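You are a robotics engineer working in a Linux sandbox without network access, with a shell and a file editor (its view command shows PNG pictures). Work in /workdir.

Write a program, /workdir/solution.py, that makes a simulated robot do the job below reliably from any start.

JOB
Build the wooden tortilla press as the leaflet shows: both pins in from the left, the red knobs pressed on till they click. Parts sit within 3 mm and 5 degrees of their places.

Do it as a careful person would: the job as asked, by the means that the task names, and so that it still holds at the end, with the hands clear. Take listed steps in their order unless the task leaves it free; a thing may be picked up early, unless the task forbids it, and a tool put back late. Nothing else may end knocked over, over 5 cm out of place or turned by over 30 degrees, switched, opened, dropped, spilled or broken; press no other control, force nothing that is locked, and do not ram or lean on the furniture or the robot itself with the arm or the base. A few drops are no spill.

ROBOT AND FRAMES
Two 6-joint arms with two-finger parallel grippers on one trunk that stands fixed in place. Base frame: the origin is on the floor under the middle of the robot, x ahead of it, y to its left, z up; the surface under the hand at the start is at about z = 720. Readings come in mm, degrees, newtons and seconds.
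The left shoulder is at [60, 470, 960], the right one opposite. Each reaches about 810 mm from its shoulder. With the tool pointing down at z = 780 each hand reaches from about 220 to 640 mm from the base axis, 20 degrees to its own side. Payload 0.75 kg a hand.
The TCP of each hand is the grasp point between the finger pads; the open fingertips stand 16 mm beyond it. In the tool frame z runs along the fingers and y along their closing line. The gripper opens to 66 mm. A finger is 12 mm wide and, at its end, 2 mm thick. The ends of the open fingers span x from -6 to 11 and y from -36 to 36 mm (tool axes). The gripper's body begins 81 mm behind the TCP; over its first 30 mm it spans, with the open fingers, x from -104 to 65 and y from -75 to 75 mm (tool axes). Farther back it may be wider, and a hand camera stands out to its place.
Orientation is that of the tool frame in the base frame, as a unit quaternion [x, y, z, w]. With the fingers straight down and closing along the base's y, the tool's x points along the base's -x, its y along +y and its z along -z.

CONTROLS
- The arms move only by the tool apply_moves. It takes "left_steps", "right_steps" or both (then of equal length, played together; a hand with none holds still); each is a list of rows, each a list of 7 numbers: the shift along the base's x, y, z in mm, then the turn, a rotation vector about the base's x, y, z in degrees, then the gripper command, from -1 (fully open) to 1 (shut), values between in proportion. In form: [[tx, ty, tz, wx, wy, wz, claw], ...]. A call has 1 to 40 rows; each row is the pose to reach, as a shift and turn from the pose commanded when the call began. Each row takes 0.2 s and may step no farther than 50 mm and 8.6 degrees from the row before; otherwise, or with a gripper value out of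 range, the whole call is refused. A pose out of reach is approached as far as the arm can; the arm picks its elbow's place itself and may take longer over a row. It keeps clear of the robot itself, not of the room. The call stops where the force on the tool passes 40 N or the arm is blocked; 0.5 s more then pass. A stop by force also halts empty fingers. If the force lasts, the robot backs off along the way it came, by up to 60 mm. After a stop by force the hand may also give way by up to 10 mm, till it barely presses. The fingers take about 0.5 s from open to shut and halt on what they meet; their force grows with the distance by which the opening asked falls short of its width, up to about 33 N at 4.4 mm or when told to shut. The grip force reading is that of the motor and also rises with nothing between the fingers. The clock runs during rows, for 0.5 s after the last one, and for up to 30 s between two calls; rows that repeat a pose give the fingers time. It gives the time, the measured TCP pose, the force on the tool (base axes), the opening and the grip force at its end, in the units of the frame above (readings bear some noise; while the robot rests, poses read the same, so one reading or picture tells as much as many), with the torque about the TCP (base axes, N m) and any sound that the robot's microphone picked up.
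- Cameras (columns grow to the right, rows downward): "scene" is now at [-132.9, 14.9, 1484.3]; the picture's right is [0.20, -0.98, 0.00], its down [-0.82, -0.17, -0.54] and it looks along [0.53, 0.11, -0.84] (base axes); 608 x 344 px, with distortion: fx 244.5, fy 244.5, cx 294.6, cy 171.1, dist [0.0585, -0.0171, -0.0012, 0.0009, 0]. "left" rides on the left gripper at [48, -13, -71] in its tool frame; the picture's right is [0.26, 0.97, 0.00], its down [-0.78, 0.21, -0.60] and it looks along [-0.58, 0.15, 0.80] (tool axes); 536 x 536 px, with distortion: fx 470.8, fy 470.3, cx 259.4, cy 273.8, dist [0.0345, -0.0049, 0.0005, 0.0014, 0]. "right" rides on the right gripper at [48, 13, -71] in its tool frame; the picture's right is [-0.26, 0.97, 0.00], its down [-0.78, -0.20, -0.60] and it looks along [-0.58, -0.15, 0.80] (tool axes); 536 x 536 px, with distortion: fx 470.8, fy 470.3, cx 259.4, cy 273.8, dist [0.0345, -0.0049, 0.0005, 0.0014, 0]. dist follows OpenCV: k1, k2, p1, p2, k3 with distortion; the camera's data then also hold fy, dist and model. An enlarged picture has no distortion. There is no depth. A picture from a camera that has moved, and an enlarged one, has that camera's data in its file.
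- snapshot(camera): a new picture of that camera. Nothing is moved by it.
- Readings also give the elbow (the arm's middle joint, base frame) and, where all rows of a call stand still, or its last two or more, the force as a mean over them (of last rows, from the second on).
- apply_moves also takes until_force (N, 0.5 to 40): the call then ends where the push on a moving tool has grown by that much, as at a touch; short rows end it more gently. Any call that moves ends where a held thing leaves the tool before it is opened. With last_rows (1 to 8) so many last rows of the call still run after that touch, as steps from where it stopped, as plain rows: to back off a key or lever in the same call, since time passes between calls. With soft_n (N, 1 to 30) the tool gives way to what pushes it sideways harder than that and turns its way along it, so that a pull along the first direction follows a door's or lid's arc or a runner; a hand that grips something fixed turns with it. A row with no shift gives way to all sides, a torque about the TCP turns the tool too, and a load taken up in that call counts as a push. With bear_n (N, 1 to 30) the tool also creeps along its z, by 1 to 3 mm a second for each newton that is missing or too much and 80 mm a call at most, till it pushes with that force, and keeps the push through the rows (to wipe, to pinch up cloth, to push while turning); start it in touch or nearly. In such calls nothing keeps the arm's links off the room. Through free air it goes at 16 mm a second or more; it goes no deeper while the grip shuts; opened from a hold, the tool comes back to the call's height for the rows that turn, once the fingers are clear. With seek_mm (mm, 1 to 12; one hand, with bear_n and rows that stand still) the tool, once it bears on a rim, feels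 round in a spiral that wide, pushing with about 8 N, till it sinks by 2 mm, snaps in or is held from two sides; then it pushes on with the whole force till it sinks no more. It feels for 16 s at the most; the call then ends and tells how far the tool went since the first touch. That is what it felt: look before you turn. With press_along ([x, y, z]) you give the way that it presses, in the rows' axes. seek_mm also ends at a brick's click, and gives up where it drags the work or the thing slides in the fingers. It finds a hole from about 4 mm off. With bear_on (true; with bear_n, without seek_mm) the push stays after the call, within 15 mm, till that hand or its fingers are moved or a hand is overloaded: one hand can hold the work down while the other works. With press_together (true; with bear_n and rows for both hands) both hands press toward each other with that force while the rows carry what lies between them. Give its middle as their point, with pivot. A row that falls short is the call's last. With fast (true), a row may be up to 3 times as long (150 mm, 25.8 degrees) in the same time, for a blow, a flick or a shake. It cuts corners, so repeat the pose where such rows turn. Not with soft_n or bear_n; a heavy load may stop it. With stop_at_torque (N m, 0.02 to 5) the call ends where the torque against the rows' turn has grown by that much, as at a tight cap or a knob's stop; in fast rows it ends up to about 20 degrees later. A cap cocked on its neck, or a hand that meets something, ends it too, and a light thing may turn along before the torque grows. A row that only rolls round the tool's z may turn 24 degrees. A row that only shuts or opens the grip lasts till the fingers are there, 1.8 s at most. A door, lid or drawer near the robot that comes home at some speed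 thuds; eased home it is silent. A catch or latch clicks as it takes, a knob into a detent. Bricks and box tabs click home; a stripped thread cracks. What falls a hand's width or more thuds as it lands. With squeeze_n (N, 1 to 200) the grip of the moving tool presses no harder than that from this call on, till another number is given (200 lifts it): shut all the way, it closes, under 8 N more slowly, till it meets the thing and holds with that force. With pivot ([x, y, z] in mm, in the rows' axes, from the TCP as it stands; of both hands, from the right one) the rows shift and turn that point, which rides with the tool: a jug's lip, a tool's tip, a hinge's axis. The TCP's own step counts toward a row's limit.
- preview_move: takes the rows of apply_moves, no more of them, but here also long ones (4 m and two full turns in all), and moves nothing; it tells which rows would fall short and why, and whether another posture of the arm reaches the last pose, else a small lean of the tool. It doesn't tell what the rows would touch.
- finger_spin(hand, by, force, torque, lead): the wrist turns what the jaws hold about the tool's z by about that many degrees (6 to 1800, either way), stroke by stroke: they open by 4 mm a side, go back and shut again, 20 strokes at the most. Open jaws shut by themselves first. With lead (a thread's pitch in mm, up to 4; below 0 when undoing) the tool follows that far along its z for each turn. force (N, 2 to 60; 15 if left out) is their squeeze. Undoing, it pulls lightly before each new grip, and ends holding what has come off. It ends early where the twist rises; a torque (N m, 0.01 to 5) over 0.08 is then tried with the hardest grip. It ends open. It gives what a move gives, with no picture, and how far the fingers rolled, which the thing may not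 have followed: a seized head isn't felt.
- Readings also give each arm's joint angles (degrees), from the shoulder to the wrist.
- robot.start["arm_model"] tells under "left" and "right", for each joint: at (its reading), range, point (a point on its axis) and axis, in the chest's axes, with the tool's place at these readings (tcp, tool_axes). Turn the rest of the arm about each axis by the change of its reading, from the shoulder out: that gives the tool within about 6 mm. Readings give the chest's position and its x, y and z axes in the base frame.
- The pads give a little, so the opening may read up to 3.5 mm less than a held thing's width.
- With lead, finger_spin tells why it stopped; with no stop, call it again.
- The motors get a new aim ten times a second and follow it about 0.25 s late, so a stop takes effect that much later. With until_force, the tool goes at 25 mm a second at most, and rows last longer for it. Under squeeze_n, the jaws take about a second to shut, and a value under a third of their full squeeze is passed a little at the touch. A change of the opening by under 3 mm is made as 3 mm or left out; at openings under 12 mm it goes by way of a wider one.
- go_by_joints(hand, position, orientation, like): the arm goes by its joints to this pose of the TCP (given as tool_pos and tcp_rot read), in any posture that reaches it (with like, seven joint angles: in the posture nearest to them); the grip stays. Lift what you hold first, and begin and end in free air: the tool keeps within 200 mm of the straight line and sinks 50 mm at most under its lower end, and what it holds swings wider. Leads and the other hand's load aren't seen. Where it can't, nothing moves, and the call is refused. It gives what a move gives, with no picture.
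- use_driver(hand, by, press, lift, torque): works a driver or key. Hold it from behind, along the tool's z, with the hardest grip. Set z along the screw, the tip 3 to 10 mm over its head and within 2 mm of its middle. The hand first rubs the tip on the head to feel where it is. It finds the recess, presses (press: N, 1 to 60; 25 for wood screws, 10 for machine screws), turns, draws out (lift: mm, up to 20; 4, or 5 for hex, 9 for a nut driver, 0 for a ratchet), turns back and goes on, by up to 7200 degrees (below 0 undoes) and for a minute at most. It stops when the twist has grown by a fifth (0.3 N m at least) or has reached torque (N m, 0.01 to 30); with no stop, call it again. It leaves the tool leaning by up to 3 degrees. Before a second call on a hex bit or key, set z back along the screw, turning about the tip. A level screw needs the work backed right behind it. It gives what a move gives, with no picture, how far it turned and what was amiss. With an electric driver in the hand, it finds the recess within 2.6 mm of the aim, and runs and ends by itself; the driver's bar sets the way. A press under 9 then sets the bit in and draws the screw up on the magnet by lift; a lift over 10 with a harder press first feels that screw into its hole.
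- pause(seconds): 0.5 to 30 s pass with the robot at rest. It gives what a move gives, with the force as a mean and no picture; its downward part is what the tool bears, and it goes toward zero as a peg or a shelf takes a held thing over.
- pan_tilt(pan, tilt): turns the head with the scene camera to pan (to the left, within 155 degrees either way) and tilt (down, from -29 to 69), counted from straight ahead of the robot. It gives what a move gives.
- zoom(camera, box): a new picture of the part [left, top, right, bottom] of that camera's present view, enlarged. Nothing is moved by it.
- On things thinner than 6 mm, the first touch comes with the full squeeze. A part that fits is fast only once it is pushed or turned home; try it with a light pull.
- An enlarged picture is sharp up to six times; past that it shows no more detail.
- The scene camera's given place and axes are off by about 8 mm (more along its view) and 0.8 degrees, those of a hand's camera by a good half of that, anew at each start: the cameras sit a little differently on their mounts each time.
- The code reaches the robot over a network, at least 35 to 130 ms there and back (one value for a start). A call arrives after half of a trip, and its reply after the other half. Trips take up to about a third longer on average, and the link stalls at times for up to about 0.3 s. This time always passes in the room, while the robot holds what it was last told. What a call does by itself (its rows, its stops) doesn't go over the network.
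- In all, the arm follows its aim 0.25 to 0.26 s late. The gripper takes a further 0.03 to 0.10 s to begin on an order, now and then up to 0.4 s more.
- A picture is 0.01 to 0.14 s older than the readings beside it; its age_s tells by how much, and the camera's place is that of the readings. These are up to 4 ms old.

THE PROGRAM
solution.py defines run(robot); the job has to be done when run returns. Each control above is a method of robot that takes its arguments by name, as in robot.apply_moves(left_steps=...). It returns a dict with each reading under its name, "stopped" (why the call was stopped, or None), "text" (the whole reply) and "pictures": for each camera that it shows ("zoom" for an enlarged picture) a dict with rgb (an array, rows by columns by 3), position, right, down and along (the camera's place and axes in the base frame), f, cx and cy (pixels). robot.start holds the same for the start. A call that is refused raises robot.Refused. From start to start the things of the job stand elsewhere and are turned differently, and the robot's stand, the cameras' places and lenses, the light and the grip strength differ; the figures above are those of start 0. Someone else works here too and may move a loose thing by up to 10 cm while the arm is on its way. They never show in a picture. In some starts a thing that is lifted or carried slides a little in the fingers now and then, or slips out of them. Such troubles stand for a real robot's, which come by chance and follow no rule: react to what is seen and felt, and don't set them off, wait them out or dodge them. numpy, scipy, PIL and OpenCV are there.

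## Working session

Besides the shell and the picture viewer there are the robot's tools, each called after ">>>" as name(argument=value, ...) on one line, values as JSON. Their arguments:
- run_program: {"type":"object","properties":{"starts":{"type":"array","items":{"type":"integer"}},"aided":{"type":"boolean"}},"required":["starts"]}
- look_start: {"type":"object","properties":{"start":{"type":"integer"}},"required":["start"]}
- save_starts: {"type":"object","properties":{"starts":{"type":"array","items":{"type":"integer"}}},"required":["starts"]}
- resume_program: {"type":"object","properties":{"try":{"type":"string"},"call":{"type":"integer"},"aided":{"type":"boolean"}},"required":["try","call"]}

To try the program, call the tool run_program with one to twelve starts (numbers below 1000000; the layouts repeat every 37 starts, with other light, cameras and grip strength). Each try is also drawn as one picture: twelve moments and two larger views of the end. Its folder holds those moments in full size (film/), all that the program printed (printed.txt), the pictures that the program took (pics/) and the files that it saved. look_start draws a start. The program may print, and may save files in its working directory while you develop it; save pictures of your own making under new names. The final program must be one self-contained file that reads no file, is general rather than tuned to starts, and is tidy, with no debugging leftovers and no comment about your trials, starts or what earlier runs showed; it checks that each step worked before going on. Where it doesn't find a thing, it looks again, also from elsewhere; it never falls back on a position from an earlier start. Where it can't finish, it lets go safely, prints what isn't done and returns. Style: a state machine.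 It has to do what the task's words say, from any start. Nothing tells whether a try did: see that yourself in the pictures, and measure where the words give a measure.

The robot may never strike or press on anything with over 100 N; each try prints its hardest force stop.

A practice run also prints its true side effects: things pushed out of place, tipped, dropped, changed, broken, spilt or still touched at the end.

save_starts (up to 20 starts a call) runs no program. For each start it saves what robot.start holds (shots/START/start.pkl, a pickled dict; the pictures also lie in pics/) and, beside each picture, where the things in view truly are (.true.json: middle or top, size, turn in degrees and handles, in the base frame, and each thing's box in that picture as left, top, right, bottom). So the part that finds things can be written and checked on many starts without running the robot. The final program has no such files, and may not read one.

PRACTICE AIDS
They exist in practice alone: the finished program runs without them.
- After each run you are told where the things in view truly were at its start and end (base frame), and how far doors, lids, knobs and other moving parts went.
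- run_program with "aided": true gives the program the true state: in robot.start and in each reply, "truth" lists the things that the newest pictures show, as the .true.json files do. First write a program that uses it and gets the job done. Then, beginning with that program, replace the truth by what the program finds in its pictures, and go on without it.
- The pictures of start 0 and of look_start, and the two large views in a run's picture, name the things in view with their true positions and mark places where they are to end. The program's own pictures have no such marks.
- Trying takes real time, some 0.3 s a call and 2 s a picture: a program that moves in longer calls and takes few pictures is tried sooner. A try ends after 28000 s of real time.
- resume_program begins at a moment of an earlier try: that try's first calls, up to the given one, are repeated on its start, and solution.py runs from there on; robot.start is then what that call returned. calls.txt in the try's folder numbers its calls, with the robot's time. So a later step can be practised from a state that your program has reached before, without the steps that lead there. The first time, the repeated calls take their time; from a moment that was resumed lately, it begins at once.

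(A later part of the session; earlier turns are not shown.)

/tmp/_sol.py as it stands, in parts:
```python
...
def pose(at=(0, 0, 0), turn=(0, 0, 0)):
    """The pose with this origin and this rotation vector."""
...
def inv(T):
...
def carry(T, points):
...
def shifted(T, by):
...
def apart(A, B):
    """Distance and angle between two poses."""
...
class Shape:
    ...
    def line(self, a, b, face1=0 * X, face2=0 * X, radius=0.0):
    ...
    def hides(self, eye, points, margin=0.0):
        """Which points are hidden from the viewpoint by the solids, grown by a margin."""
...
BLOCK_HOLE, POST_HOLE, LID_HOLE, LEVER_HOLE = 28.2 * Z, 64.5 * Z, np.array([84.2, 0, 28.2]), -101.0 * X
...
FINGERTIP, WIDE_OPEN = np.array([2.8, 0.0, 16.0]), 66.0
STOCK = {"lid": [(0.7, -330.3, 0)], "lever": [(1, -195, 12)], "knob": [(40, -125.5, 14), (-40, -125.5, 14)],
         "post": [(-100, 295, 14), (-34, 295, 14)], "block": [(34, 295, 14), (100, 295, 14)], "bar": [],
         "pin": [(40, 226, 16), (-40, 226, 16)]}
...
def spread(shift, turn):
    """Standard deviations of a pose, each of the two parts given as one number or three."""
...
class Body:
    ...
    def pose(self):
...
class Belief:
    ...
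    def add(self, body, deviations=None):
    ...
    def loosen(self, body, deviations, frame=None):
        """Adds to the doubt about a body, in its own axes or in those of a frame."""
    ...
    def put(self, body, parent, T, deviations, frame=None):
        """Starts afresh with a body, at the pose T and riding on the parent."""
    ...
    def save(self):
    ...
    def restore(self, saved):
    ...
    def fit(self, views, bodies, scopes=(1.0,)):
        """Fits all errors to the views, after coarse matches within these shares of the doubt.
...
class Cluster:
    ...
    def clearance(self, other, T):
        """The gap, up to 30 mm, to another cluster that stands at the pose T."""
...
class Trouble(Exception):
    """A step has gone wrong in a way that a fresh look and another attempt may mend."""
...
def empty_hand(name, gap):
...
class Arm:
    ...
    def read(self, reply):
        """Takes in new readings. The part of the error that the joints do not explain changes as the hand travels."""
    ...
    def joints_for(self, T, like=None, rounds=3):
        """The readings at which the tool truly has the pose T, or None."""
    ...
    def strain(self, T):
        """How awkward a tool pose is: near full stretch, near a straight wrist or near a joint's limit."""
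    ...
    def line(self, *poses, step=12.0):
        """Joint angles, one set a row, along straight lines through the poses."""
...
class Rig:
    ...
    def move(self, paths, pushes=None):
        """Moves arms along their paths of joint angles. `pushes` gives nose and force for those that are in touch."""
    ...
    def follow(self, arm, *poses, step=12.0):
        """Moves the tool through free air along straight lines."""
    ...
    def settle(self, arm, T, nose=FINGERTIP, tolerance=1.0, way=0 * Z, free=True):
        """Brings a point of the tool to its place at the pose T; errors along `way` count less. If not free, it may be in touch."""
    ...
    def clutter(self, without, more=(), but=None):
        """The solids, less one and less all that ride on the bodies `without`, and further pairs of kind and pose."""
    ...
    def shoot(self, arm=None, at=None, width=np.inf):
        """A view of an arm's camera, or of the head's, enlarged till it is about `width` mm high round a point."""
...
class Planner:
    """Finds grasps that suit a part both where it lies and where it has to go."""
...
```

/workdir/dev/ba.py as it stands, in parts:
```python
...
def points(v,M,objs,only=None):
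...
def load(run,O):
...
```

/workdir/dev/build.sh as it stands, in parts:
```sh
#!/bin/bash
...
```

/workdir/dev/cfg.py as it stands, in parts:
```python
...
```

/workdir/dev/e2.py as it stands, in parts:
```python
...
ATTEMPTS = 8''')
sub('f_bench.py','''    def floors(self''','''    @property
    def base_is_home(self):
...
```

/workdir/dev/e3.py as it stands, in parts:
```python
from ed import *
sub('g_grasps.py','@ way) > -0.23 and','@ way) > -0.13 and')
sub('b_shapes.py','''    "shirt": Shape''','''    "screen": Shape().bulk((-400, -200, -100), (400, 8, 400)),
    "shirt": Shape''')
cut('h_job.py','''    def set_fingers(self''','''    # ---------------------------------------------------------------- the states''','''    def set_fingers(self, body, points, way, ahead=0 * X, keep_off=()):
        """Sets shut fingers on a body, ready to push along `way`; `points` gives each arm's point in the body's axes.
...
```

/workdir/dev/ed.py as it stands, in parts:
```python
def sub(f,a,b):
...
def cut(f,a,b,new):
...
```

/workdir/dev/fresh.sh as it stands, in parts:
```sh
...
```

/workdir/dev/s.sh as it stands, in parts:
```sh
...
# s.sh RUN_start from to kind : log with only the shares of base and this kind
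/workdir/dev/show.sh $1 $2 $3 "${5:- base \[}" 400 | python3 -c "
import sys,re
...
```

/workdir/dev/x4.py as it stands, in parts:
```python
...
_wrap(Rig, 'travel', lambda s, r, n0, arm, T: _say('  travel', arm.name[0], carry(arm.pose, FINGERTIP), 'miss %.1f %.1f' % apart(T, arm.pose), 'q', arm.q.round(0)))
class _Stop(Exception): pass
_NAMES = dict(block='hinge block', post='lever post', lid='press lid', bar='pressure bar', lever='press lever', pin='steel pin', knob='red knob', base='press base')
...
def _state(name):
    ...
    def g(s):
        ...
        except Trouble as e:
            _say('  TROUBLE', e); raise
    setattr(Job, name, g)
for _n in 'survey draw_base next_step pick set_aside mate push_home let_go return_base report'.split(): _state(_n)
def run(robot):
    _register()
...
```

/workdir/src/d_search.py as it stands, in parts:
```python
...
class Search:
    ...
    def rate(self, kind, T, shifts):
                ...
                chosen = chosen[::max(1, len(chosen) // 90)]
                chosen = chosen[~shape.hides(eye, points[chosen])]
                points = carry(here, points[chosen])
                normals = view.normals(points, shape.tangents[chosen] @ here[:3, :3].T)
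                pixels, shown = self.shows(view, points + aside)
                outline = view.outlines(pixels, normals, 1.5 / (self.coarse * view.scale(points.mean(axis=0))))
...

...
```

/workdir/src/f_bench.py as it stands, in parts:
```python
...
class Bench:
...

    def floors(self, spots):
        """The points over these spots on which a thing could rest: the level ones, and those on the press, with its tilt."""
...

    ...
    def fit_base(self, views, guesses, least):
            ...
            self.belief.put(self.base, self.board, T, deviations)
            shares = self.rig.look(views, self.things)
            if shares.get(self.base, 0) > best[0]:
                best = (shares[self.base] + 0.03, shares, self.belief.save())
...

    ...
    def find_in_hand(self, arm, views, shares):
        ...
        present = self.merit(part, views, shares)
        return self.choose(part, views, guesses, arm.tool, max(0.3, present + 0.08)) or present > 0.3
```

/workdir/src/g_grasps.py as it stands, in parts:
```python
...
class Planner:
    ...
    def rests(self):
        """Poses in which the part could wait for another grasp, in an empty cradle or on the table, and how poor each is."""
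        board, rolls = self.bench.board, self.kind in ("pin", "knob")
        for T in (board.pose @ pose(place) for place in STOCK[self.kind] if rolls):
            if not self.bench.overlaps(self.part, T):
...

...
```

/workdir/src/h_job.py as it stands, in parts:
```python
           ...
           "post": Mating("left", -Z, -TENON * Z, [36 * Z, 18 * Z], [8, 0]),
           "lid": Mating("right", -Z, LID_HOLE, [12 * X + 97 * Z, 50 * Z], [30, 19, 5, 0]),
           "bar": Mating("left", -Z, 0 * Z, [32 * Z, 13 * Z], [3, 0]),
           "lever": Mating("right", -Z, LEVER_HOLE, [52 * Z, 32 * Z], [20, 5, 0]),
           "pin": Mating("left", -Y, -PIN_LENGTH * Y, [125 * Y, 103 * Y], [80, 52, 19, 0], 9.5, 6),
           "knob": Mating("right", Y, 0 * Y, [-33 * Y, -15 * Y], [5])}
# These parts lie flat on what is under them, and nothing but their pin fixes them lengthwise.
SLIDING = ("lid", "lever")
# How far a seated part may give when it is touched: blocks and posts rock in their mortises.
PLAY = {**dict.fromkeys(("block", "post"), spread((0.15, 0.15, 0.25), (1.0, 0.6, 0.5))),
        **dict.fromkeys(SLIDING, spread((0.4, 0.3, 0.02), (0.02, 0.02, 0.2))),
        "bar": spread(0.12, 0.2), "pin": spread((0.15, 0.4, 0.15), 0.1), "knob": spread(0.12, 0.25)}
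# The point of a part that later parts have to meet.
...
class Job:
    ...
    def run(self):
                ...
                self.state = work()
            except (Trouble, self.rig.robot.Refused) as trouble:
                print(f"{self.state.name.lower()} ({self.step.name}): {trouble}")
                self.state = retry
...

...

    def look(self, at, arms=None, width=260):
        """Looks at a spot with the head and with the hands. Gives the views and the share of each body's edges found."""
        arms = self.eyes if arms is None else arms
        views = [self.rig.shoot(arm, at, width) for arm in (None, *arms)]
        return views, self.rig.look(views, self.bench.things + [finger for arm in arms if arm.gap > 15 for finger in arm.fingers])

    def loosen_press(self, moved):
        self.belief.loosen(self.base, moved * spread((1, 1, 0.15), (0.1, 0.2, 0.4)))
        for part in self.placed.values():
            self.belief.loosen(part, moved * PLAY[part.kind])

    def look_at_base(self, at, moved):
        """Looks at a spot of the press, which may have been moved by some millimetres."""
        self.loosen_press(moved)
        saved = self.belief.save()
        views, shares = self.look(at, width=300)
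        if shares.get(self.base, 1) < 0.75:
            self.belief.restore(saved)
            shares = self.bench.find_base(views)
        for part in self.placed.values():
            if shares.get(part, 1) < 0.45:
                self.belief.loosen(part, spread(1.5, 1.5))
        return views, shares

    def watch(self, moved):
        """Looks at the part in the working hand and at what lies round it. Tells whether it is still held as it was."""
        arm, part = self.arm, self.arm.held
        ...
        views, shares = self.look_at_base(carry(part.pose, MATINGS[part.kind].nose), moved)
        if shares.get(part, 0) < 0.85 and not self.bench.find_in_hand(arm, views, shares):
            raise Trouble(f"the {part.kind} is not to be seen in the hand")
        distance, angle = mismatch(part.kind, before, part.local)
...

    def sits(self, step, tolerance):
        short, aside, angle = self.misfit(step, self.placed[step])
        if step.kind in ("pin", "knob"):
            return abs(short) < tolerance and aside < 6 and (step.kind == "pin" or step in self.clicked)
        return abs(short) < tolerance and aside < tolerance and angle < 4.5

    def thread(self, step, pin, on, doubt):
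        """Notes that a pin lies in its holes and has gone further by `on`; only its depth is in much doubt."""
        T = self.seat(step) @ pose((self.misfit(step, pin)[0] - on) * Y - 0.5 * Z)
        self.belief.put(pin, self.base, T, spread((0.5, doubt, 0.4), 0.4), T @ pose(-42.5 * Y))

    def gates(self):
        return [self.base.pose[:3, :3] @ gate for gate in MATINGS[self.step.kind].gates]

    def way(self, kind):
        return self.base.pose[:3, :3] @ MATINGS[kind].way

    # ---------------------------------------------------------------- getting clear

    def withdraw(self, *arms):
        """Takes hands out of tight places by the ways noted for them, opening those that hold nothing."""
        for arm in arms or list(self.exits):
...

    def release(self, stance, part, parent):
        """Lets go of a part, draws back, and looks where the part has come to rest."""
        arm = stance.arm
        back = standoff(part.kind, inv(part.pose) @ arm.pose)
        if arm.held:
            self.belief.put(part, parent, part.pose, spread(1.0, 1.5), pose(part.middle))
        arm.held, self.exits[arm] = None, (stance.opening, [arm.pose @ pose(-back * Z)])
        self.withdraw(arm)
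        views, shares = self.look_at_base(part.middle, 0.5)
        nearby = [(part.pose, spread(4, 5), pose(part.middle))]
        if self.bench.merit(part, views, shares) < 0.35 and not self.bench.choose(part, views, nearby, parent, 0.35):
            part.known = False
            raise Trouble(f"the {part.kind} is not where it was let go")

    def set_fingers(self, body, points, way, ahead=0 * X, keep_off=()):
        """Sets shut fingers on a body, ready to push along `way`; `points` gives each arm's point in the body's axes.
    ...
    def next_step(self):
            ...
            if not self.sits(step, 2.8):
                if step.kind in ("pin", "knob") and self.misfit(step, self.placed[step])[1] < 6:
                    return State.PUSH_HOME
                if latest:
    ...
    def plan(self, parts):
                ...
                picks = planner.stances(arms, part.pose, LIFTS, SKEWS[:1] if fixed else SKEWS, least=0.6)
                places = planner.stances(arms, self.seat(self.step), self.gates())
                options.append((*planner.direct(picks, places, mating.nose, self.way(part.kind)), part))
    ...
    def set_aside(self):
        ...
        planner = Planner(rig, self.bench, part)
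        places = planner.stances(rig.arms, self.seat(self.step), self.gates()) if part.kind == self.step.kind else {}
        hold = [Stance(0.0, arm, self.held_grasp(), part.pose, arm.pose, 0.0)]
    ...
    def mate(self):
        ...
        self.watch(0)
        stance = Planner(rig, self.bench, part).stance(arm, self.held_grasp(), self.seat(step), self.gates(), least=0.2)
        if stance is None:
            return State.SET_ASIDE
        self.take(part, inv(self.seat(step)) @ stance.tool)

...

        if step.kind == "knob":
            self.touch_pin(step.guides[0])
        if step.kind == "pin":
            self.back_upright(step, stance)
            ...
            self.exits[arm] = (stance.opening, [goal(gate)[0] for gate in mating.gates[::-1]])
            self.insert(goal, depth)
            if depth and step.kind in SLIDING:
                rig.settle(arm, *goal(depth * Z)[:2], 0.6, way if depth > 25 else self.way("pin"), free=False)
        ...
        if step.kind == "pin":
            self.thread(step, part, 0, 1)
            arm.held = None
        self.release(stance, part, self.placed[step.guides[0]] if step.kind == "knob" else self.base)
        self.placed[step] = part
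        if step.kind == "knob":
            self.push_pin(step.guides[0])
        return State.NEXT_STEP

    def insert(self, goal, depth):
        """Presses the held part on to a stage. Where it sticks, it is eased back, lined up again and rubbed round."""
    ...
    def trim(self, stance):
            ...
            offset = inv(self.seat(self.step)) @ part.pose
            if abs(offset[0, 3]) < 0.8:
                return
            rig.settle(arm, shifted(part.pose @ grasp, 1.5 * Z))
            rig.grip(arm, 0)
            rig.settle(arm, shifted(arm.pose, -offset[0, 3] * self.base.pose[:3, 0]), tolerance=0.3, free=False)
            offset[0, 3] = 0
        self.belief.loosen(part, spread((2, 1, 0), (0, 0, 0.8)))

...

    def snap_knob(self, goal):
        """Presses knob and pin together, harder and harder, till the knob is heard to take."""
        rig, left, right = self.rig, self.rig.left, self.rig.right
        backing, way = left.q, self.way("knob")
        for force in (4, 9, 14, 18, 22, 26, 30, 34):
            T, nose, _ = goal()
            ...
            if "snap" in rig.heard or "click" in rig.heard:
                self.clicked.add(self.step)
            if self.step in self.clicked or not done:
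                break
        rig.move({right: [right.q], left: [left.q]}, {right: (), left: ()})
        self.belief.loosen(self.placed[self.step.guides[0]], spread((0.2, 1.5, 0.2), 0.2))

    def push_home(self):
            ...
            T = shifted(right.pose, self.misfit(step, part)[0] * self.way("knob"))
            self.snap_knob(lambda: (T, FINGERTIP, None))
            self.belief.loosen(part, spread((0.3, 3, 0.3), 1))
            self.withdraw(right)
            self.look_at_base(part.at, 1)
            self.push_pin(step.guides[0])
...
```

```bash
cd /workdir; sed -n '/^class Body/,$p' src/c_vision.py; cat src/z_dev.py | head -40
```

```text
class Body:
    """A frame that rides on a parent frame, with a shape or without. Its six errors are in its own axes."""

    errors = 6

    def __init__(self, kind=None, parent=None, local=np.eye(4)):
        self.kind, self.parent, self.local, self.slot = kind, parent, local, None
        self.known = True

    @property
    def pose(self):
        return self.local if self.parent is None else self.parent.pose @ self.local

    @property
    def at(self):
        return self.pose[:3, 3]

    def motion(self, size):
        """The twist that each of the filter's errors gives this frame."""
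        G = np.zeros((6, size)) if self.parent is None else self.parent.motion(size)
        if self.slot is not None:
            G[:, self.slot] = twist_map(self.pose)
        return G

    def nudge(self, by):
        self.local = self.local @ pose(by[:3], by[3:])

    @property
    def middle(self):
        return carry(self.pose, SHAPES[self.kind].middle)

    @property
    def root(self):
        return self if self.parent is None else self.parent.root

    def rides_on(self, other):
        return self is other or (self.parent is not None and self.parent.rides_on(other))


class Linkage(Body):
    """The tool's pose by an arm's joints, whose errors are the joints' offsets, their sag and the shoulder's place."""

    errors = 12
    SPREAD = np.array([1.5, 1.5, 1.5, 2.2, 2.2, 2.2, 0.8, 0.8, 0.8, 2, 2, 2])

    def __init__(self, side):
        super().__init__()
        self.side, self.local, self.q, self.cached = side, np.zeros(12), np.zeros(6), (None, None)

    def solve(self, q):
        """The true tool pose at these readings, and its twist for each error."""
        frames, axes, tool = links(self.side, q)
        loads = np.cross(tool[:3, 3] - frames[:, :3, 3], -Z)
        bends = np.zeros((6, 9))
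        bends[:, :6] = np.eye(6)
        bends[[1, 2, 4], [6, 7, 8]] = np.sum(loads * axes, axis=1)[[1, 2, 4]] / (500, 300, 150)
        frames, axes, tool = links(self.side, q + bends @ self.local[:9])
        twists = np.vstack([np.cross(frames[:, :3, 3], axes).T, axes.T]) * DEGREE
        return shifted(tool, self.local[9:]), np.hstack([twists @ bends, np.eye(6, 3)])

    def solved(self):
        key = self.q.tobytes() + self.local.tobytes()
        if key != self.cached[0]:
            self.cached = (key, self.solve(self.q))
        return self.cached[1]

    @property
    def pose(self):
        return self.solved()[0]

    def motion(self, size):
        G = np.zeros((6, size))
        G[:, self.slot] = self.solved()[1]
        return G

    def nudge(self, by):
        self.local = self.local + by


class Belief:
    """A Kalman filter over the errors of all bodies, updated with the edges found in pictures."""

    def __init__(self):
        self.bodies, self.cov = [], np.zeros((0, 0))

    def add(self, body, deviations=None):
        self.bodies.append(body)
        if deviations is not None:
            body.slot = slice(len(self.cov), len(self.cov) + body.errors)
            self.cov = np.pad(self.cov, (0, body.errors))
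            self.loosen(body, deviations)
        return body

    def loosen(self, body, deviations, frame=None):
        """Adds to the doubt about a body, in its own axes or in those of a frame."""
        root = np.diag(deviations) if frame is None else np.linalg.solve(twist_map(body.pose), twist_map(frame) * deviations)
        self.cov[body.slot, body.slot] += root @ root.T

    def fade(self, body, share, deviations):
        """Keeps only a share of what is known about an error that wanders about zero."""
        body.local = blend(np.eye(4), body.local, share)
        self.cov[body.slot] *= share
        self.cov[:, body.slot] *= share
        self.loosen(body, deviations * np.sqrt(1 - share**2))

    def put(self, body, parent, T, deviations, frame=None):
        """Starts afresh with a body, at the pose T and riding on the parent."""
        body.parent, body.local, body.known = parent, inv(parent.pose) @ T, True
        self.cov[body.slot], self.cov[:, body.slot] = 0, 0
        self.loosen(body, deviations, frame)

    def save(self):
        return [(body.parent, body.local, body.known) for body in self.bodies], self.cov.copy()

    def restore(self, saved):
        for body, state in zip(self.bodies, saved[0]):
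            body.parent, body.local, body.known = state
        self.cov = saved[1].copy()

    def doubt(self, body, other, point):
        """Covariance of the shift (mm) of a point of a body, and of its turn (degrees), against another body."""
        G = np.linalg.solve(twist_map(pose(point)), body.motion(len(self.cov)) - other.motion(len(self.cov)))
        return G @ self.cov @ G.T

    def solids(self, without=()):
        return [body for body in self.bodies if body.kind and body.known and body not in without]

    def hidden(self, view, points):
        """Which points other bodies hide in a view. The robot's parts are modelled roughly and get a margin."""
        hidden = np.zeros(len(points), bool)
        for body in self.solids():
            back = inv(body.pose)
            margin = {"finger": 1.0, "knuckle": 1.5, "left": 3.0, "right": 3.0, "forearm": 5.0}.get(body.kind, 0.0)
            eye = carry(back, view.pose[:3, 3])
            if not margin or SHAPES[body.kind].gap(eye[None]) > margin:
                hidden |= SHAPES[body.kind].hides(eye, carry(back, points), margin)
        return hidden

    def visible(self, view, bodies):
        """For each body the indices of the edge samples that the view should show."""
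        facing = {}
        for body in bodies:
            if body.kind == "finger" and body.parent is not view.camera.parent:
                continue
            points, chosen = SHAPES[body.kind].contour(carry(inv(body.pose), view.pose[:3, 3]))
            points = carry(body.pose, points)
            chosen = np.flatnonzero(chosen & view.inside(view.project(points)) & (carry(inv(view.pose), points)[:, 2] > 30))
            facing[body] = (chosen, points[chosen])
        if not facing:
            return {}
        hidden = self.hidden(view, np.vstack([points for _, points in facing.values()]))
        hidden = dict(zip(facing, np.split(hidden, np.cumsum([len(chosen) for chosen, _ in facing.values()])[:-1])))
        shown = {body: chosen if body.kind == "finger" else chosen[~hidden[body]] for body, (chosen, _) in facing.items()}
        return {body: chosen for body, chosen in shown.items() if len(chosen) >= 6}

    @staticmethod
    def samples(view, body, chosen):
        shape, T = SHAPES[body.kind], body.pose
        points = carry(T, shape.contour(carry(inv(T), view.pose[:3, 3]))[0][chosen])
        return points, view.project(points), view.normals(points, shape.tangents[chosen] @ T[:3, :3].T)

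    def rough_alignment(self, view, shown, scope):
        """A coarse match of the whole picture; what rides in a hand or is much in doubt is matched by itself."""
        groups, motions = {}, {}
        for body in shown:
            leader = body
            while leader.parent is not None and (leader.slot is None or np.diag(self.cov)[leader.slot].max() < 2):
                leader = leader.parent
            if body.kind != "finger":
                groups.setdefault(leader, []).append(body)
        for group in groups.values():
            points, _, normals = map(np.vstack, zip(*(self.samples(view, body, shown[body]) for body in group)))
            doubt = self.doubt(max(group, key=lambda body: len(shown[body])), view.camera, points.mean(axis=0))
            motions.update(dict.fromkeys(group, view.align(points, normals, scope**2 * doubt + np.diag(spread(0.6, 0.2) ** 2))))
        return motions

    def evidence(self, view, body, chosen, reach, motion=None):
        """The information that a view holds on a body's twist against the camera, and the share of edges found."""
        points, pixels, normals = self.samples(view, body, chosen)
        shape, middle = SHAPES[body.kind], points.mean(axis=0)
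        start = pixels if motion is None else view.project(carry(motion, points))
        offsets, trust = view.edges(start, normals, shape.ridges[chosen], reach)
        scale = view.scale(middle)
        noise = np.hypot(0.6, 0.15 * scale)
        weights = trust / (1 + (offsets / max(reach / 3, noise)) ** 2) ** 2 * min(1.0, shape.step * scale / 4) / noise**2
        slopes = view.slopes(points, normals)
        information = slopes.T @ (slopes * weights[:, None])
        pull = slopes.T @ (weights * (offsets + np.sum((start - pixels) * normals, axis=1)))
        # However many samples there are, the model and the lens allow only so much precision.
        floor = twist_map(pose(middle)) * spread(0.12, 0.12 / DEGREE / max(length(points - middle).mean(), 5))
        temper = np.linalg.inv(np.eye(6) + information @ floor @ floor.T)
        return temper @ information, temper @ pull, np.mean(trust * (np.abs(offsets) < 1.2 * noise + 0.4))

    def fit(self, views, bodies, scopes=(1.0,)):
        """Fits all errors to the views, after coarse matches within these shares of the doubt.

        Gives, for each view and body, the count of samples and the share of them that was found.
        """
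        size = len(self.cov)
        prior, moved = np.linalg.inv(self.cov), np.zeros(size)
        shown, found = {}, {}
        for turn, reach in enumerate((4, 5, 4) * len(scopes) + (3, 2.5, 2, 2)):
            information, pull, found = prior.copy(), -prior @ moved, {}
            scope = scopes[turn // 3] if turn % 3 == 0 and turn // 3 < len(scopes) else 0
            for view in views:
                view.pose = view.camera.pose
                if turn == 0 or turn % 3 == 1:
                    shown[view] = self.visible(view, bodies)
                motions = self.rough_alignment(view, shown[view], scope) if scope else {}
                for body, chosen in shown[view].items():
                    local, drive, share = self.evidence(view, body, chosen, reach, motions.get(body))
                    G = body.motion(size) - view.camera.motion(size)
                    information += G.T @ local @ G
                    pull += G.T @ drive
                    found[view, body] = (len(chosen), share)
            step = np.linalg.solve(information, pull)
            moved += step
            for body in self.bodies:
                if body.slot is not None:
                    body.nudge(step[body.slot])
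        cov = np.linalg.inv(information)
        self.cov = (cov + cov.T) / 2
        for view in views:
            view.pose = view.camera.pose
        return found


# ---- development harness (not part of the final program)
import json as _json, pickle as _pickle, sys as _sys, types as _types, time as _time, os as _os
np.set_printoptions(precision=1, suppress=True, linewidth=170)
_DEV = dict(n=0, looks=0, log=None, t=0.0, job=None, truth=None, cpu=_time.process_time())

def _say(*a):
    if _DEV.get('out') is None: _DEV['out'] = open('dev.txt', 'w')
    print('%4d %5.0f' % (_DEV['n'], _DEV['t']), *a, file=_DEV['out'], flush=True)

def _register():
    m = _types.ModuleType('sol'); m.__dict__.update(globals()); _sys.modules['sol'] = m
    for k, v in list(globals().items()):
        if isinstance(v, type) and v.__module__ in (globals().get('__name__'), 'builtins') and k[0].isupper(): v.__module__ = 'sol'

Rig.__getstate__ = lambda s: {k: v for k, v in s.__dict__.items() if k != 'robot'}
View.__getstate__ = lambda s: {k: v for k, v in s.__dict__.items() if k not in ('maps', 'tone', 'rgb')} | {'png': cv2.imencode('.png', s.rgb)[1]}
def _setview(s, d):
    s.__dict__.update(d); s.rgb = cv2.imdecode(d['png'], 1); s.maps = {}
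    s.tone = cv2.GaussianBlur(np.sqrt(s.rgb.astype(np.float32) / 255 + 0.02), (0, 0), 0.7)
View.__setstate__ = _setview
def _dump(name, what):
    _os.makedirs('st', exist_ok=True)
    with open('st/%s.pkl' % name, 'wb') as f: _pickle.dump(what, f)

_call = Rig.call
def _logged_call(s, name, **k):
    before = {a.name: a.q.tolist() for a in s.arms}
    r = _call(s, name, **k)
    _DEV['n'] += 1; _DEV['t'] = r.get('t', _DEV['t'])
    if r.get('truth'): _DEV['truth'] = r['truth']
    if _DEV['log'] is None: _DEV['log'] = open('log.jsonl', 'w')
    d = {a: b for a, b in r.items() if a not in ('pictures', 'text', 'arm_model', 'truth')}
    d.update(n=_DEV['n'], name=name, args=k if name != 'apply_moves' else {a: (len(b) if a.endswith('steps') else b) for a, b in k.items()}, before=before,
             arms={a.name: dict(q=a.q, cmd=getattr(a, 'command', None), sense=a.sense, lead=a.lead, aim=a.aim, true=a.pose, held=a.held.kind if a.held else None) for a in s.arms})
    _DEV['log'].write(_json.dumps(d, default=lambda x: x.tolist()) + '\n'); _DEV['log'].flush()
    if r['stopped']: _say('STOP', r['stopped'][:150])
    for line in r['text'].split('\n'):
        if any(w in line.lower() for w in ('sound', 'heard', 'click', 'thud')): _say('SOUND', line[:150])
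    return r
```

```bash
cd /workdir; cat > /tmp/e1.py <<'E'
import sys; sys.path.insert(0,'/workdir/dev')
from ed import *
# 1 crash
sub('d_search.py','''                chosen = chosen[~shape.hides(eye, points[chosen])]
''','''                chosen = chosen[~shape.hides(eye, points[chosen])]
                if not len(chosen):
                    continue
''')
sub('h_job.py','''            except (Trouble, self.rig.robot.Refused) as trouble:
                print(f"{self.state''','''            except Exception as trouble:
                print(f"{self.state''')
# 2 false alarms
sub('f_bench.py','''max(0.3, present + 0.08)) or present > 0.3''','''max(0.3, present + 0.08)) or present > 0.3 or shares.get(part, 0) > 0.5''')
sub('h_job.py','''        if shares.get(part, 0) < 0.85 and not self.bench.find_in_hand(arm, views, shares):
''','''        threaded = part.kind == "pin" and apart(part.pose, self.seat(self.step))[0] < 75
        if shares.get(part, 0) < 0.85 and not threaded and not self.bench.find_in_hand(arm, views, shares):
''')
cut('h_job.py','''    def release(self, stance''','''    def set_fingers''','''    def release(self, stance, part, parent):
        """Lets go of a part and draws back. Unless its place has been noted for sure, it is looked for where it was let go."""
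        arm, doubtful = stance.arm, part.parent is stance.arm.tool
        back = standoff(part.kind, inv(part.pose) @ arm.pose)
        if doubtful:
            self.belief.put(part, parent, part.pose, spread(1.0, 1.5), pose(part.middle))
        arm.held, self.exits[arm] = None, (stance.opening, [arm.pose @ pose(-back * Z)])
        self.withdraw(arm)
        views, shares = self.look_at_base(part.middle, 0.5)
        nearby = [(part.pose, spread(4, 5), pose(part.middle))]
        if doubtful and self.bench.merit(part, views, shares) < 0.35 and not self.bench.choose(part, views, nearby, parent, 0.35):
            part.known = False
            raise Trouble(f"the {part.kind} is not where it was let go")

''')
cut('h_job.py','''    def sits(self''','''    def gates(self''','''    def sits(self, step, tolerance):
        short, aside, angle = self.misfit(step, self.placed[step])
        if step.kind == "knob":
            return step in self.clicked
        return abs(short) < tolerance and (step.kind == "pin" or (aside < tolerance and angle < 4.5))

    def thread(self, step, pin, on, doubt):
        """Notes that a pin lies in its holes and has gone further by `on`, which adds to the doubt about its depth."""
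        T = self.seat(step) @ pose((self.misfit(step, pin)[0] - on) * Y - 0.5 * Z)
        doubt = np.sqrt(doubt**2 + self.belief.doubt(pin, self.base, pin.at)[1, 1])
        self.belief.put(pin, self.base, T, spread((0.5, doubt, 0.4), 0.4), T @ pose(-42.5 * Y))

    def berth(self):
        """Where the hand needs room to hold the step's part: at its seat, but a pin's head meets a leaning upright sooner."""
        if self.step.kind != "pin":
            return self.seat(self.step)
        guide = self.step.guides[0]
        lean = carry(self.placed[guide].local, MEETINGS[guide.kind] + 15 * Z)[1] - guide.place[1]
        return self.seat(self.step) @ pose(max(lean, 0) * Y)

''')
sub('h_job.py','''                if step.kind in ("pin", "knob") and self.misfit(step, self.placed[step])[1] < 6:
''','''                if step.kind == "pin" or (step.kind == "knob" and self.misfit(step, self.placed[step])[1] < 6):
''')
sub('h_job.py','''places = planner.stances(arms, self.seat(self.step), self.gates())''','''places = planner.stances(arms, self.berth(), self.gates())''')
sub('h_job.py','''planner.stances(rig.arms, self.seat(self.step), self.gates())''','''planner.stances(rig.arms, self.berth(), self.gates())''')
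sub('h_job.py','''self.held_grasp(), self.seat(step), self.gates(), least=0.2)''','''self.held_grasp(), self.berth(), self.gates(), least=0.2)''')
sub('h_job.py','''self.take(part, inv(self.seat(step)) @ stance.tool)''','''self.take(part, inv(self.berth()) @ stance.tool)''')
sub('h_job.py','''            self.thread(step, part, 0, 1)
            arm.held = None
''','''            self.thread(step, part, 0, 1)
''')
sub('h_job.py','''        if step.kind == "knob":
            self.snap_knob(lambda: goal(0 * Z))
''','''        if step.kind == "knob":
            self.snap_knob(part, lambda: goal(0 * Z))
''')
sub('h_job.py','''    def snap_knob(self, goal):''','''    def snap_knob(self, knob, goal):''')
sub('h_job.py','''        backing, way = left.q, self.way("knob")
''','''        pin, backing, way = self.placed[self.step.guides[0]], left.q, self.way("knob")
''')
sub('h_job.py','''                self.clicked.add(self.step)
''','''                self.clicked.add(self.step)
                self.belief.put(knob, pin, self.seat(self.step), spread(0.3, 0.4))
''')
sub('h_job.py','''        self.belief.loosen(self.placed[self.step.guides[0]], spread((0.2, 1.5, 0.2), 0.2))
''','''        self.thread(self.step.guides[0], pin, 0, 1.5)
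''')
sub('h_job.py','''            self.snap_knob(lambda: (T, FINGERTIP, None))
            self.belief.loosen(part, spread((0.3, 3, 0.3), 1))
''','''            self.belief.loosen(part, spread((0.3, 3, 0.3), 1))
            self.snap_knob(part, lambda: (T, FINGERTIP, None))
''')
# 3 looks
cut('h_job.py','''    def look(self, at''','''        for part in self.placed.values():
            if shares.get(part, 1) < 0.45''','''    def look(self, at, arms=None, width=260):
        """Looks at a spot with the head and with the hands. Gives the views and the share of each body's edges found."""
        views = [self.rig.shoot(arm, at, width) for arm in (None, *(self.eyes if arms is None else arms))]
        return views, self.bench.fit(views)

    def loosen_press(self, moved):
        self.belief.loosen(self.base, moved * spread((1, 1, 0.15), (0.1, 0.2, 0.4)))
        for step, part in self.placed.items():
            if step.kind == "pin":
                self.thread(step, part, 0, 0.4 * moved)
            else:
                self.belief.loosen(part, moved * PLAY[part.kind])

    def look_at_base(self, at, moved):
        """Looks at a spot of the press, which may have been moved by some millimetres, or by more if the views do not fit."""
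        self.loosen_press(moved)
        saved = self.belief.save()
        views, shares = self.look(at, width=300)
        for _ in range(2):
            if shares.get(self.base, 1) < 0.85:
                self.loosen_press(1.5)
                shares = self.bench.fit(views)
        if shares.get(self.base, 1) < 0.7:
            self.belief.restore(saved)
            shares = self.bench.find_base(views)
''')
sub('h_job.py','''        "bar": spread(0.12, 0.2), "pin": spread((0.15, 0.4, 0.15), 0.1), "knob"''','''        "bar": spread(0.12, 0.2), "knob"''')
sub('f_bench.py','''    def floors(self, spots):''','''    def fit(self, views):
        """Fits all that is known, and the fingers that stand apart, to the views. Gives the share of each body's edges found."""
        return self.rig.look(views, self.things + [finger for arm in self.rig.arms if arm.gap > 15 for finger in arm.fingers])

    def floors(self, spots):''')
sub('f_bench.py','''shares = self.rig.look(views, self.things)
''','''shares = self.fit(views)
''')
# 4 edge in
sub('h_job.py','''# These parts lie flat on what is under them, and nothing but their pin fixes them lengthwise.
SLIDING = ("lid", "lever")
''','''# These parts lie flat on what is under them, and nothing but their pin fixes them lengthwise.
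SLIDING = ("lid", "lever")
# They have hardly any play between their uprights, so they go in on a slant. For each: the angle, the middle of its
# underside between the uprights, and how far it is from its seat when that is level with their tops.
SLANTS = {"lid": (12, LID_HOLE - 10.6 * Z, 26.6), "lever": (18, LEVER_HOLE - 12 * Z, 28.0)}
''')
sub('h_job.py','''[12 * X + 97 * Z, 50 * Z], [30, 19, 5, 0])''','''[12 * X + 97 * Z, 50 * Z], [36, 17, 5, 0])''')
sub('h_job.py','''[52 * Z, 32 * Z], [20, 5, 0])''','''[58 * Z, 38 * Z], [18, 5, 0])''')
sub('h_job.py','''            self.insert(goal, depth)
''','''            if step.kind in SLANTS and depth < SLANTS[step.kind][2] < self.misfit(step, part)[0]:
                self.edge_in()
            self.insert(goal, depth)
''')
sub('h_job.py','''    def insert(self, goal, depth):''','''    def edge_in(self):
        """Dips one lower edge of the held part between the uprights, leans on the one beside it, and sinks as it rolls level."""
        rig, arm, part = self.rig, self.arm, self.arm.held
        angle, pivot, height = SLANTS[part.kind]

        def goal(aside, up, slant=angle):
            T = pose(pivot + (0, aside * arm.side, height + up), -slant * arm.side * X) @ pose(-pivot)
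            return self.seat(self.step) @ T @ inv(part.local), carry(part.local, pivot)

        rig.follow(arm, goal(-3, 10)[0], step=8)
        rig.settle(arm, *goal(-3, 10), free=False)
        if not self.watch(0.3):
            raise Trouble(f"the {part.kind} has shifted in the fingers")
        for aside, up in ((-3, -0.5), (2.5, -0.5), (2, -4.5)):
            rig.settle(arm, *goal(aside, up), 0.8, free=False)
        rig.move({arm: arm.line(goal(1, -10, 0)[0], step=5)}, {arm: ()})

    def insert(self, goal, depth):''')
sub('g_grasps.py','''in an empty cradle or on the table, and how poor each is."""''','''where it came from or on the table, and how poor each is."""''')
sub('g_grasps.py','''for place in STOCK[self.kind] if rolls):''','''for place in STOCK[self.kind] if self.kind not in ("block", "post")):''')
# trim sideways too
sub('h_job.py','''            if abs(offset[0, 3]) < 0.8:
                return
''','''            if abs(offset[0, 3]) < 0.8 and abs(part.local[1, 3]) < 1.8:
                return
''')
sub('h_job.py','''            rig.settle(arm, shifted(arm.pose, -offset[0, 3] * self.base.pose[:3, 0]), tolerance=0.3, free=False)
            offset[0, 3] = 0
''','''            aside = (inv(self.base.pose) @ arm.pose @ inv(grasp))[1, 3]
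            rig.settle(arm, shifted(arm.pose, -self.base.pose[:3, :3] @ (offset[0, 3], aside, 0)), tolerance=0.4, free=False)
            offset[:2, 3] = 0
''')
E
python3 /tmp/e1.py && python3 - <<'E'
s=open('/workdir/dev/x4.py').read()
s=s.replace("""            _say('  TROUBLE', e); raise
    setattr(Job, name, g)""","""            _say('  TROUBLE', e); raise
        except Exception:
            import traceback; _say('  TROUBLE crash', traceback.format_exc()); raise
    setattr(Job, name, g)""").replace("class _Stop(Exception)","class _Stop(BaseException)")
open('/workdir/dev/x4.py','w').write(s)
E
sed -n 40,64p src/z_dev.py; cat dev/fake.py | head -50; for s in 2 3 11 12; do ls runs/029_start$s/st | grep state | tail -8 | tr '\n' ' '; echo; done
```

```text
    return r
Rig.call = _logged_call

def _overlay(b, v, bodies):
    im = v.rgb.copy()
    for body, ch in b.visible(v, bodies).items():
        for u in b.samples(v, body, ch)[1]:
            cv2.circle(im, (int(round(u[0] * 16)), int(round(u[1] * 16))), 11, (0, 255, 255) if body.kind in ('finger', 'knob', 'bar', 'block', 'post') else (0, 0, 255), -1, cv2.LINE_AA, 4)
    return im

def _montage(name, ims):
    _os.makedirs('ov', exist_ok=True)
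    h = max(i.shape[0] for i in ims)
    cv2.imwrite('ov/%s.jpg' % name, np.hstack([np.pad(i, ((0, h - i.shape[0]), (0, 0), (0, 0))) for i in ims])[:, :, ::-1], [cv2.IMWRITE_JPEG_QUALITY, 92])

_look = Rig.look
def _logged_look(s, views, bodies, *a, **k):
    _DEV['looks'] += 1; tag = '%04d_%03d' % (_DEV['n'], _DEV['looks'])
    _dump('look' + tag, (_DEV['job'], views, bodies, a, k, _DEV['truth']))
    before = {arm: arm.pose for arm in s.arms}; t = _time.process_time()
    r = _look(s, views, bodies, *a, **k)
    _say('look', tag, ' '.join('%s %.2f' % (b.kind, x) for b, x in r.items()), '|', ' '.join('%s %.1f/%.1f' % (arm.name[0], *apart(T, arm.pose)) for arm, T in before.items()), 'cpu %.1f' % (_time.process_time() - t))
    _montage(tag, [_overlay(s.belief, v, [b for b in bodies if b.known]) for v in views])
    return r
Rig.look = _logged_look
from sol import *
class Fake:
    class Refused(Exception): pass
    def __init__(s,n): s.start=pickle.load(open('/workdir/shots/%d/start.pkl'%n,'rb'))
NAMES={'hinge block':'block','lever post':'post','press lid':'lid','pressure bar':'bar','press lever':'lever','steel pin':'pin','red knob':'knob'}
def truth(n): return json.load(open('/workdir/shots/%d/pics/000_scene.true.json'%n))['things']
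def setup(n,drawn=True):
    job=Job(Fake(n)); b=job.bench; th=truth(n)
    c=[t for t in th if t['name'] in('tortilla press board','press base')][0]['centre']
    b.board.local=pose((c[0],c[1],729))
    if drawn: b.base.local=resting_base(DRAWN_EDGE+120-c[0])
    for arm in job.rig.arms: arm.linkage.q=inverse(arm.side,PARK[arm.name]); arm.linkage.cached=(None,None)
    for arm in job.rig.arms:
        frames,_,tool=links(arm.side,arm.q); arm.forearm.local=inv(tool)@frames[3]
    for t in th:
        k=NAMES.get(t['name'])
        if not k: continue
        p=[p for p in b.parts if p.kind==k and not p.known][0]
        if k in('pin','knob'): R=pose()
        elif t['tilt']>60: R=turned((t['yaw']+90)*Z,90*X)
        else: R=turned((t['yaw']+90)*Z)
        T=shifted(R,np.array(t['centre'])-carry(R,SHAPES[k].middle))
        if k=='bar' and t['tilt']: T[2,3]=736
        job.belief.put(p,b.board,T,spread(.5,.5))
    return job
def hl(T):
    z=T[:3,2]; return 'h%4.0f l%3.0f'%(np.degrees(np.arctan2(z[1],z[0])),np.degrees(np.arccos(-z[2])))
state0137_next_step.pkl state0137_pick.pkl state0145_mate.pkl state0167_next_step.pkl state0167_pick.pkl state0178_mate.pkl state0218_mate.pkl state0218_next_step.pkl 
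state0276_mate.pkl state0276_next_step.pkl state0279_mate.pkl state0279_next_step.pkl state0279_set_aside.pkl state0281_mate.pkl state0281_next_step.pkl state0281_set_aside.pkl 
state0370_mate.pkl state0370_next_step.pkl state0373_mate.pkl state0373_next_step.pkl state0389_mate.pkl state0389_next_step.pkl state0422_mate.pkl state0422_next_step.pkl 
state0352_pick.pkl state0360_mate.pkl state0414_next_step.pkl state0414_pick.pkl state0423_mate.pkl state0454_next_step.pkl state0454_pick.pkl state0465_mate.pkl 
```

```bash
cd /workdir; cat > /tmp/e2.py <<'E'
import sys; sys.path.insert(0,'/workdir/dev')
from ed import *
sub('h_job.py','''        self.release(stance, part, self.placed[step.guides[0]] if step.kind == "knob" else self.base)
        self.placed[step] = part
''','''        self.placed[step] = part
        self.release(stance, part, self.placed[step.guides[0]] if step.kind == "knob" else self.base)
''')
sub('h_job.py','''            part.known = False
            raise Trouble(f"the {part.kind} is not where it was let go")
''','''            part.known, self.placed = False, {step: other for step, other in self.placed.items() if other is not part}
            raise Trouble(f"the {part.kind} is not where it was let go")
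''')
sub('h_job.py','''                self.belief.put(knob, pin, self.seat(self.step), spread(0.3, 0.4))
''','''                self.belief.put(knob, pin, self.seat(self.step), spread(0.3, 0.4))
                self.placed[self.step], right.held = knob, None
''')
E
python3 /tmp/e2.py; cat > dev/t_slant.py <<'E'
from sol import *
import sol,sys,re
sys.modules['sol']=sol
for s in (0,2,3,5,6,10,11,12,13,18):
    seen=set()
    for f in sorted(glob.glob(rundir('29_%d'%s)+'/st/state*_mate.pkl')):
        job=pickle.load(open(f,'rb')); arm=job.arm; part=arm.held
        if job.step.kind not in SLIDING or job.step.kind in seen: continue
        seen.add(job.step.kind)
        P=Planner(job.rig,job.bench,part)
        st=P.stance(arm,job.held_grasp(),job.berth(),job.gates(),least=.2)
        if st is None: print(s,part.kind,'none'); continue
        job.take(part,inv(job.berth())@st.tool)
        angle,pivot,height=SLANTS[part.kind]
        out=[]
        for aside,up,slant in ((-3,10,0),(-3,10,angle),(2,-4.5,angle),(1,-10,0)):
            T=job.seat(job.step)@pose(pivot+(0,aside*arm.side,height+up),-slant*arm.side*X)@pose(-pivot)@inv(part.local)
            out.append('%.1f/%.0f'%(arm.strain(T),P.clutter.clearance(empty_hand(arm.name,40),T)))
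        print(s,os.path.basename(f),part.kind,arm.name,st.tool[:3,2],out,arm.joints_for(T).round(0))
E
cd dev; python3 t_slant.py
```

```text
0 state0197_mate.pkl lid right [ 0.34  0.01 -0.94] ['0.2/30', '0.2/30', '0.2/23', '0.3/20'] [ 63.  46.  68. -22.  57.  71.]
2 state0178_mate.pkl lid right [ 0.11  0.   -0.99] ['0.2/30', '0.1/30', '0.1/30', '0.2/30'] [56. 41. 74. -6. 60. 61.]
3 state0191_mate.pkl lid right [ 0.36  0.01 -0.93] ['0.3/30', '0.3/30', '0.3/23', '0.3/19'] [ 63.  46.  68. -21.  60.  75.]
5 state0223_mate.pkl lid right [ 0.12  0.   -0.99] ['0.2/30', '0.1/30', '0.1/30', '0.2/30'] [ 57.  42.  73. -10.  62.  63.]
6 state0198_mate.pkl lid right [ 0.37  0.01 -0.93] ['0.3/30', '0.3/30', '0.3/23', '0.3/20'] [ 64.  46.  67. -24.  59.  78.]
6 state0564_mate.pkl lever right [ 0.12  0.   -0.99] ['1.3/30', '0.7/30', '0.7/25', '1.0/27'] [  60.   47.   56.   -8.   74. -113.]
10 state0196_mate.pkl lid right [ 0.09  0.01 -1.  ] ['0.2/30', '0.1/30', '0.1/30', '0.2/30'] [57. 43. 72. -6. 61. 60.]
11 state0233_mate.pkl lid right [ 0.33  0.   -0.94] ['0.3/30', '0.2/30', '0.2/23', '0.3/20'] [ 63.  47.  66. -22.  59.  68.]
12 state0184_mate.pkl lid right [ 0.12 -0.   -0.99] ['0.1/30', '0.1/30', '0.1/30', '0.1/30'] [56. 42. 73. -7. 60. 57.]
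12 state0465_mate.pkl lever right [ 0.12  0.   -0.99] ['0.7/30', '0.8/30', '0.8/23', '0.7/24'] [  57.   38.   74.   -7.   64. -122.]
13 state0196_mate.pkl lid right [ 0.34  0.01 -0.94] ['0.2/30', '0.2/30', '0.2/23', '0.2/20'] [ 63.  45.  69. -21.  57.  69.]
18 state0220_mate.pkl lid right [ 0.12  0.   -0.99] ['0.2/30', '0.1/30', '0.1/30', '0.2/30'] [57. 42. 73. -8. 60. 57.]
18 state0465_mate.pkl lever right [ 0.12  0.   -0.99] ['0.7/30', '0.8/30', '0.8/24', '0.7/26'] [  58.   38.   74.   -8.   65. -121.]
```

```bash
cd /workdir; dev/fresh.sh; python3 -c "
import ast;ast.parse(open('solution.py').read());print('ok')"; cat > dev/undef.py <<'E'
"names used but never defined, and names defined but never used"
import ast,sys,builtins,glob,re,collections
src=''.join(open(f).read() for f in sorted(glob.glob('/workdir/src/[a-y]_*.py')))
t=ast.parse(src)
import symtable
top=symtable.symtable(src,'s','exec'); glob_={s.get_name() for s in top.get_symbols() if s.is_assigned() or s.is_imported() or s.is_namespace()}
def walk(tb):
    for s in tb.get_symbols():
        if s.is_global() and s.is_referenced() and s.get_name() not in glob_ and not hasattr(builtins,s.get_name()): print('undefined',s.get_name(),'in',tb.get_name())
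        if tb.get_type()=='function' and s.is_local() and not s.is_referenced() and not s.is_parameter() and s.get_name()!='_' and not any(s.get_name() in [x.get_name() for x in c.get_symbols()] for c in tb.get_children()): print('unused local',s.get_name(),'in',tb.get_name())
    for c in tb.get_children(): walk(c)
walk(top)
words=collections.Counter(re.findall(r'\w+',src))
attrs={n.attr for n in ast.walk(t) if isinstance(n,ast.Attribute) and isinstance(n.ctx,ast.Store)}|{n.name for n in ast.walk(t) if isinstance(n,(ast.FunctionDef,ast.ClassDef))}
print('used once:',sorted(n for n in glob_|attrs if words[n]==1 and not n.startswith('__')))
for n in ast.walk(t):
    if isinstance(n,ast.Attribute) and isinstance(n.value,(ast.Name,ast.Attribute)):
        o=n.value.id if isinstance(n.value,ast.Name) else n.value.attr
        if o in('self','rig','bench','belief','arm','planner') and n.attr not in attrs and words[n.attr]<3: print('attr?',o,n.attr,n.lineno)
E
python3 dev/undef.py
```

```text
2579 solution.py
ok
unused local xx in outlines
unused local xy in outlines
unused local yy in outlines
unused local pixels in tinted
unused local steer in circling
unused local across in circling
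unused local claw in rows
unused local k in send
unused local first in send
unused local poses in move
unused local tilt in guesses
unused local deviations in genexpr
unused local width in grasps
unused local cost in grasps
unused local variants in legs
unused local before in shove
unused local pieces in post_watcher
used once: ['knuckles']
attr? self STIFFNESS 1017
```

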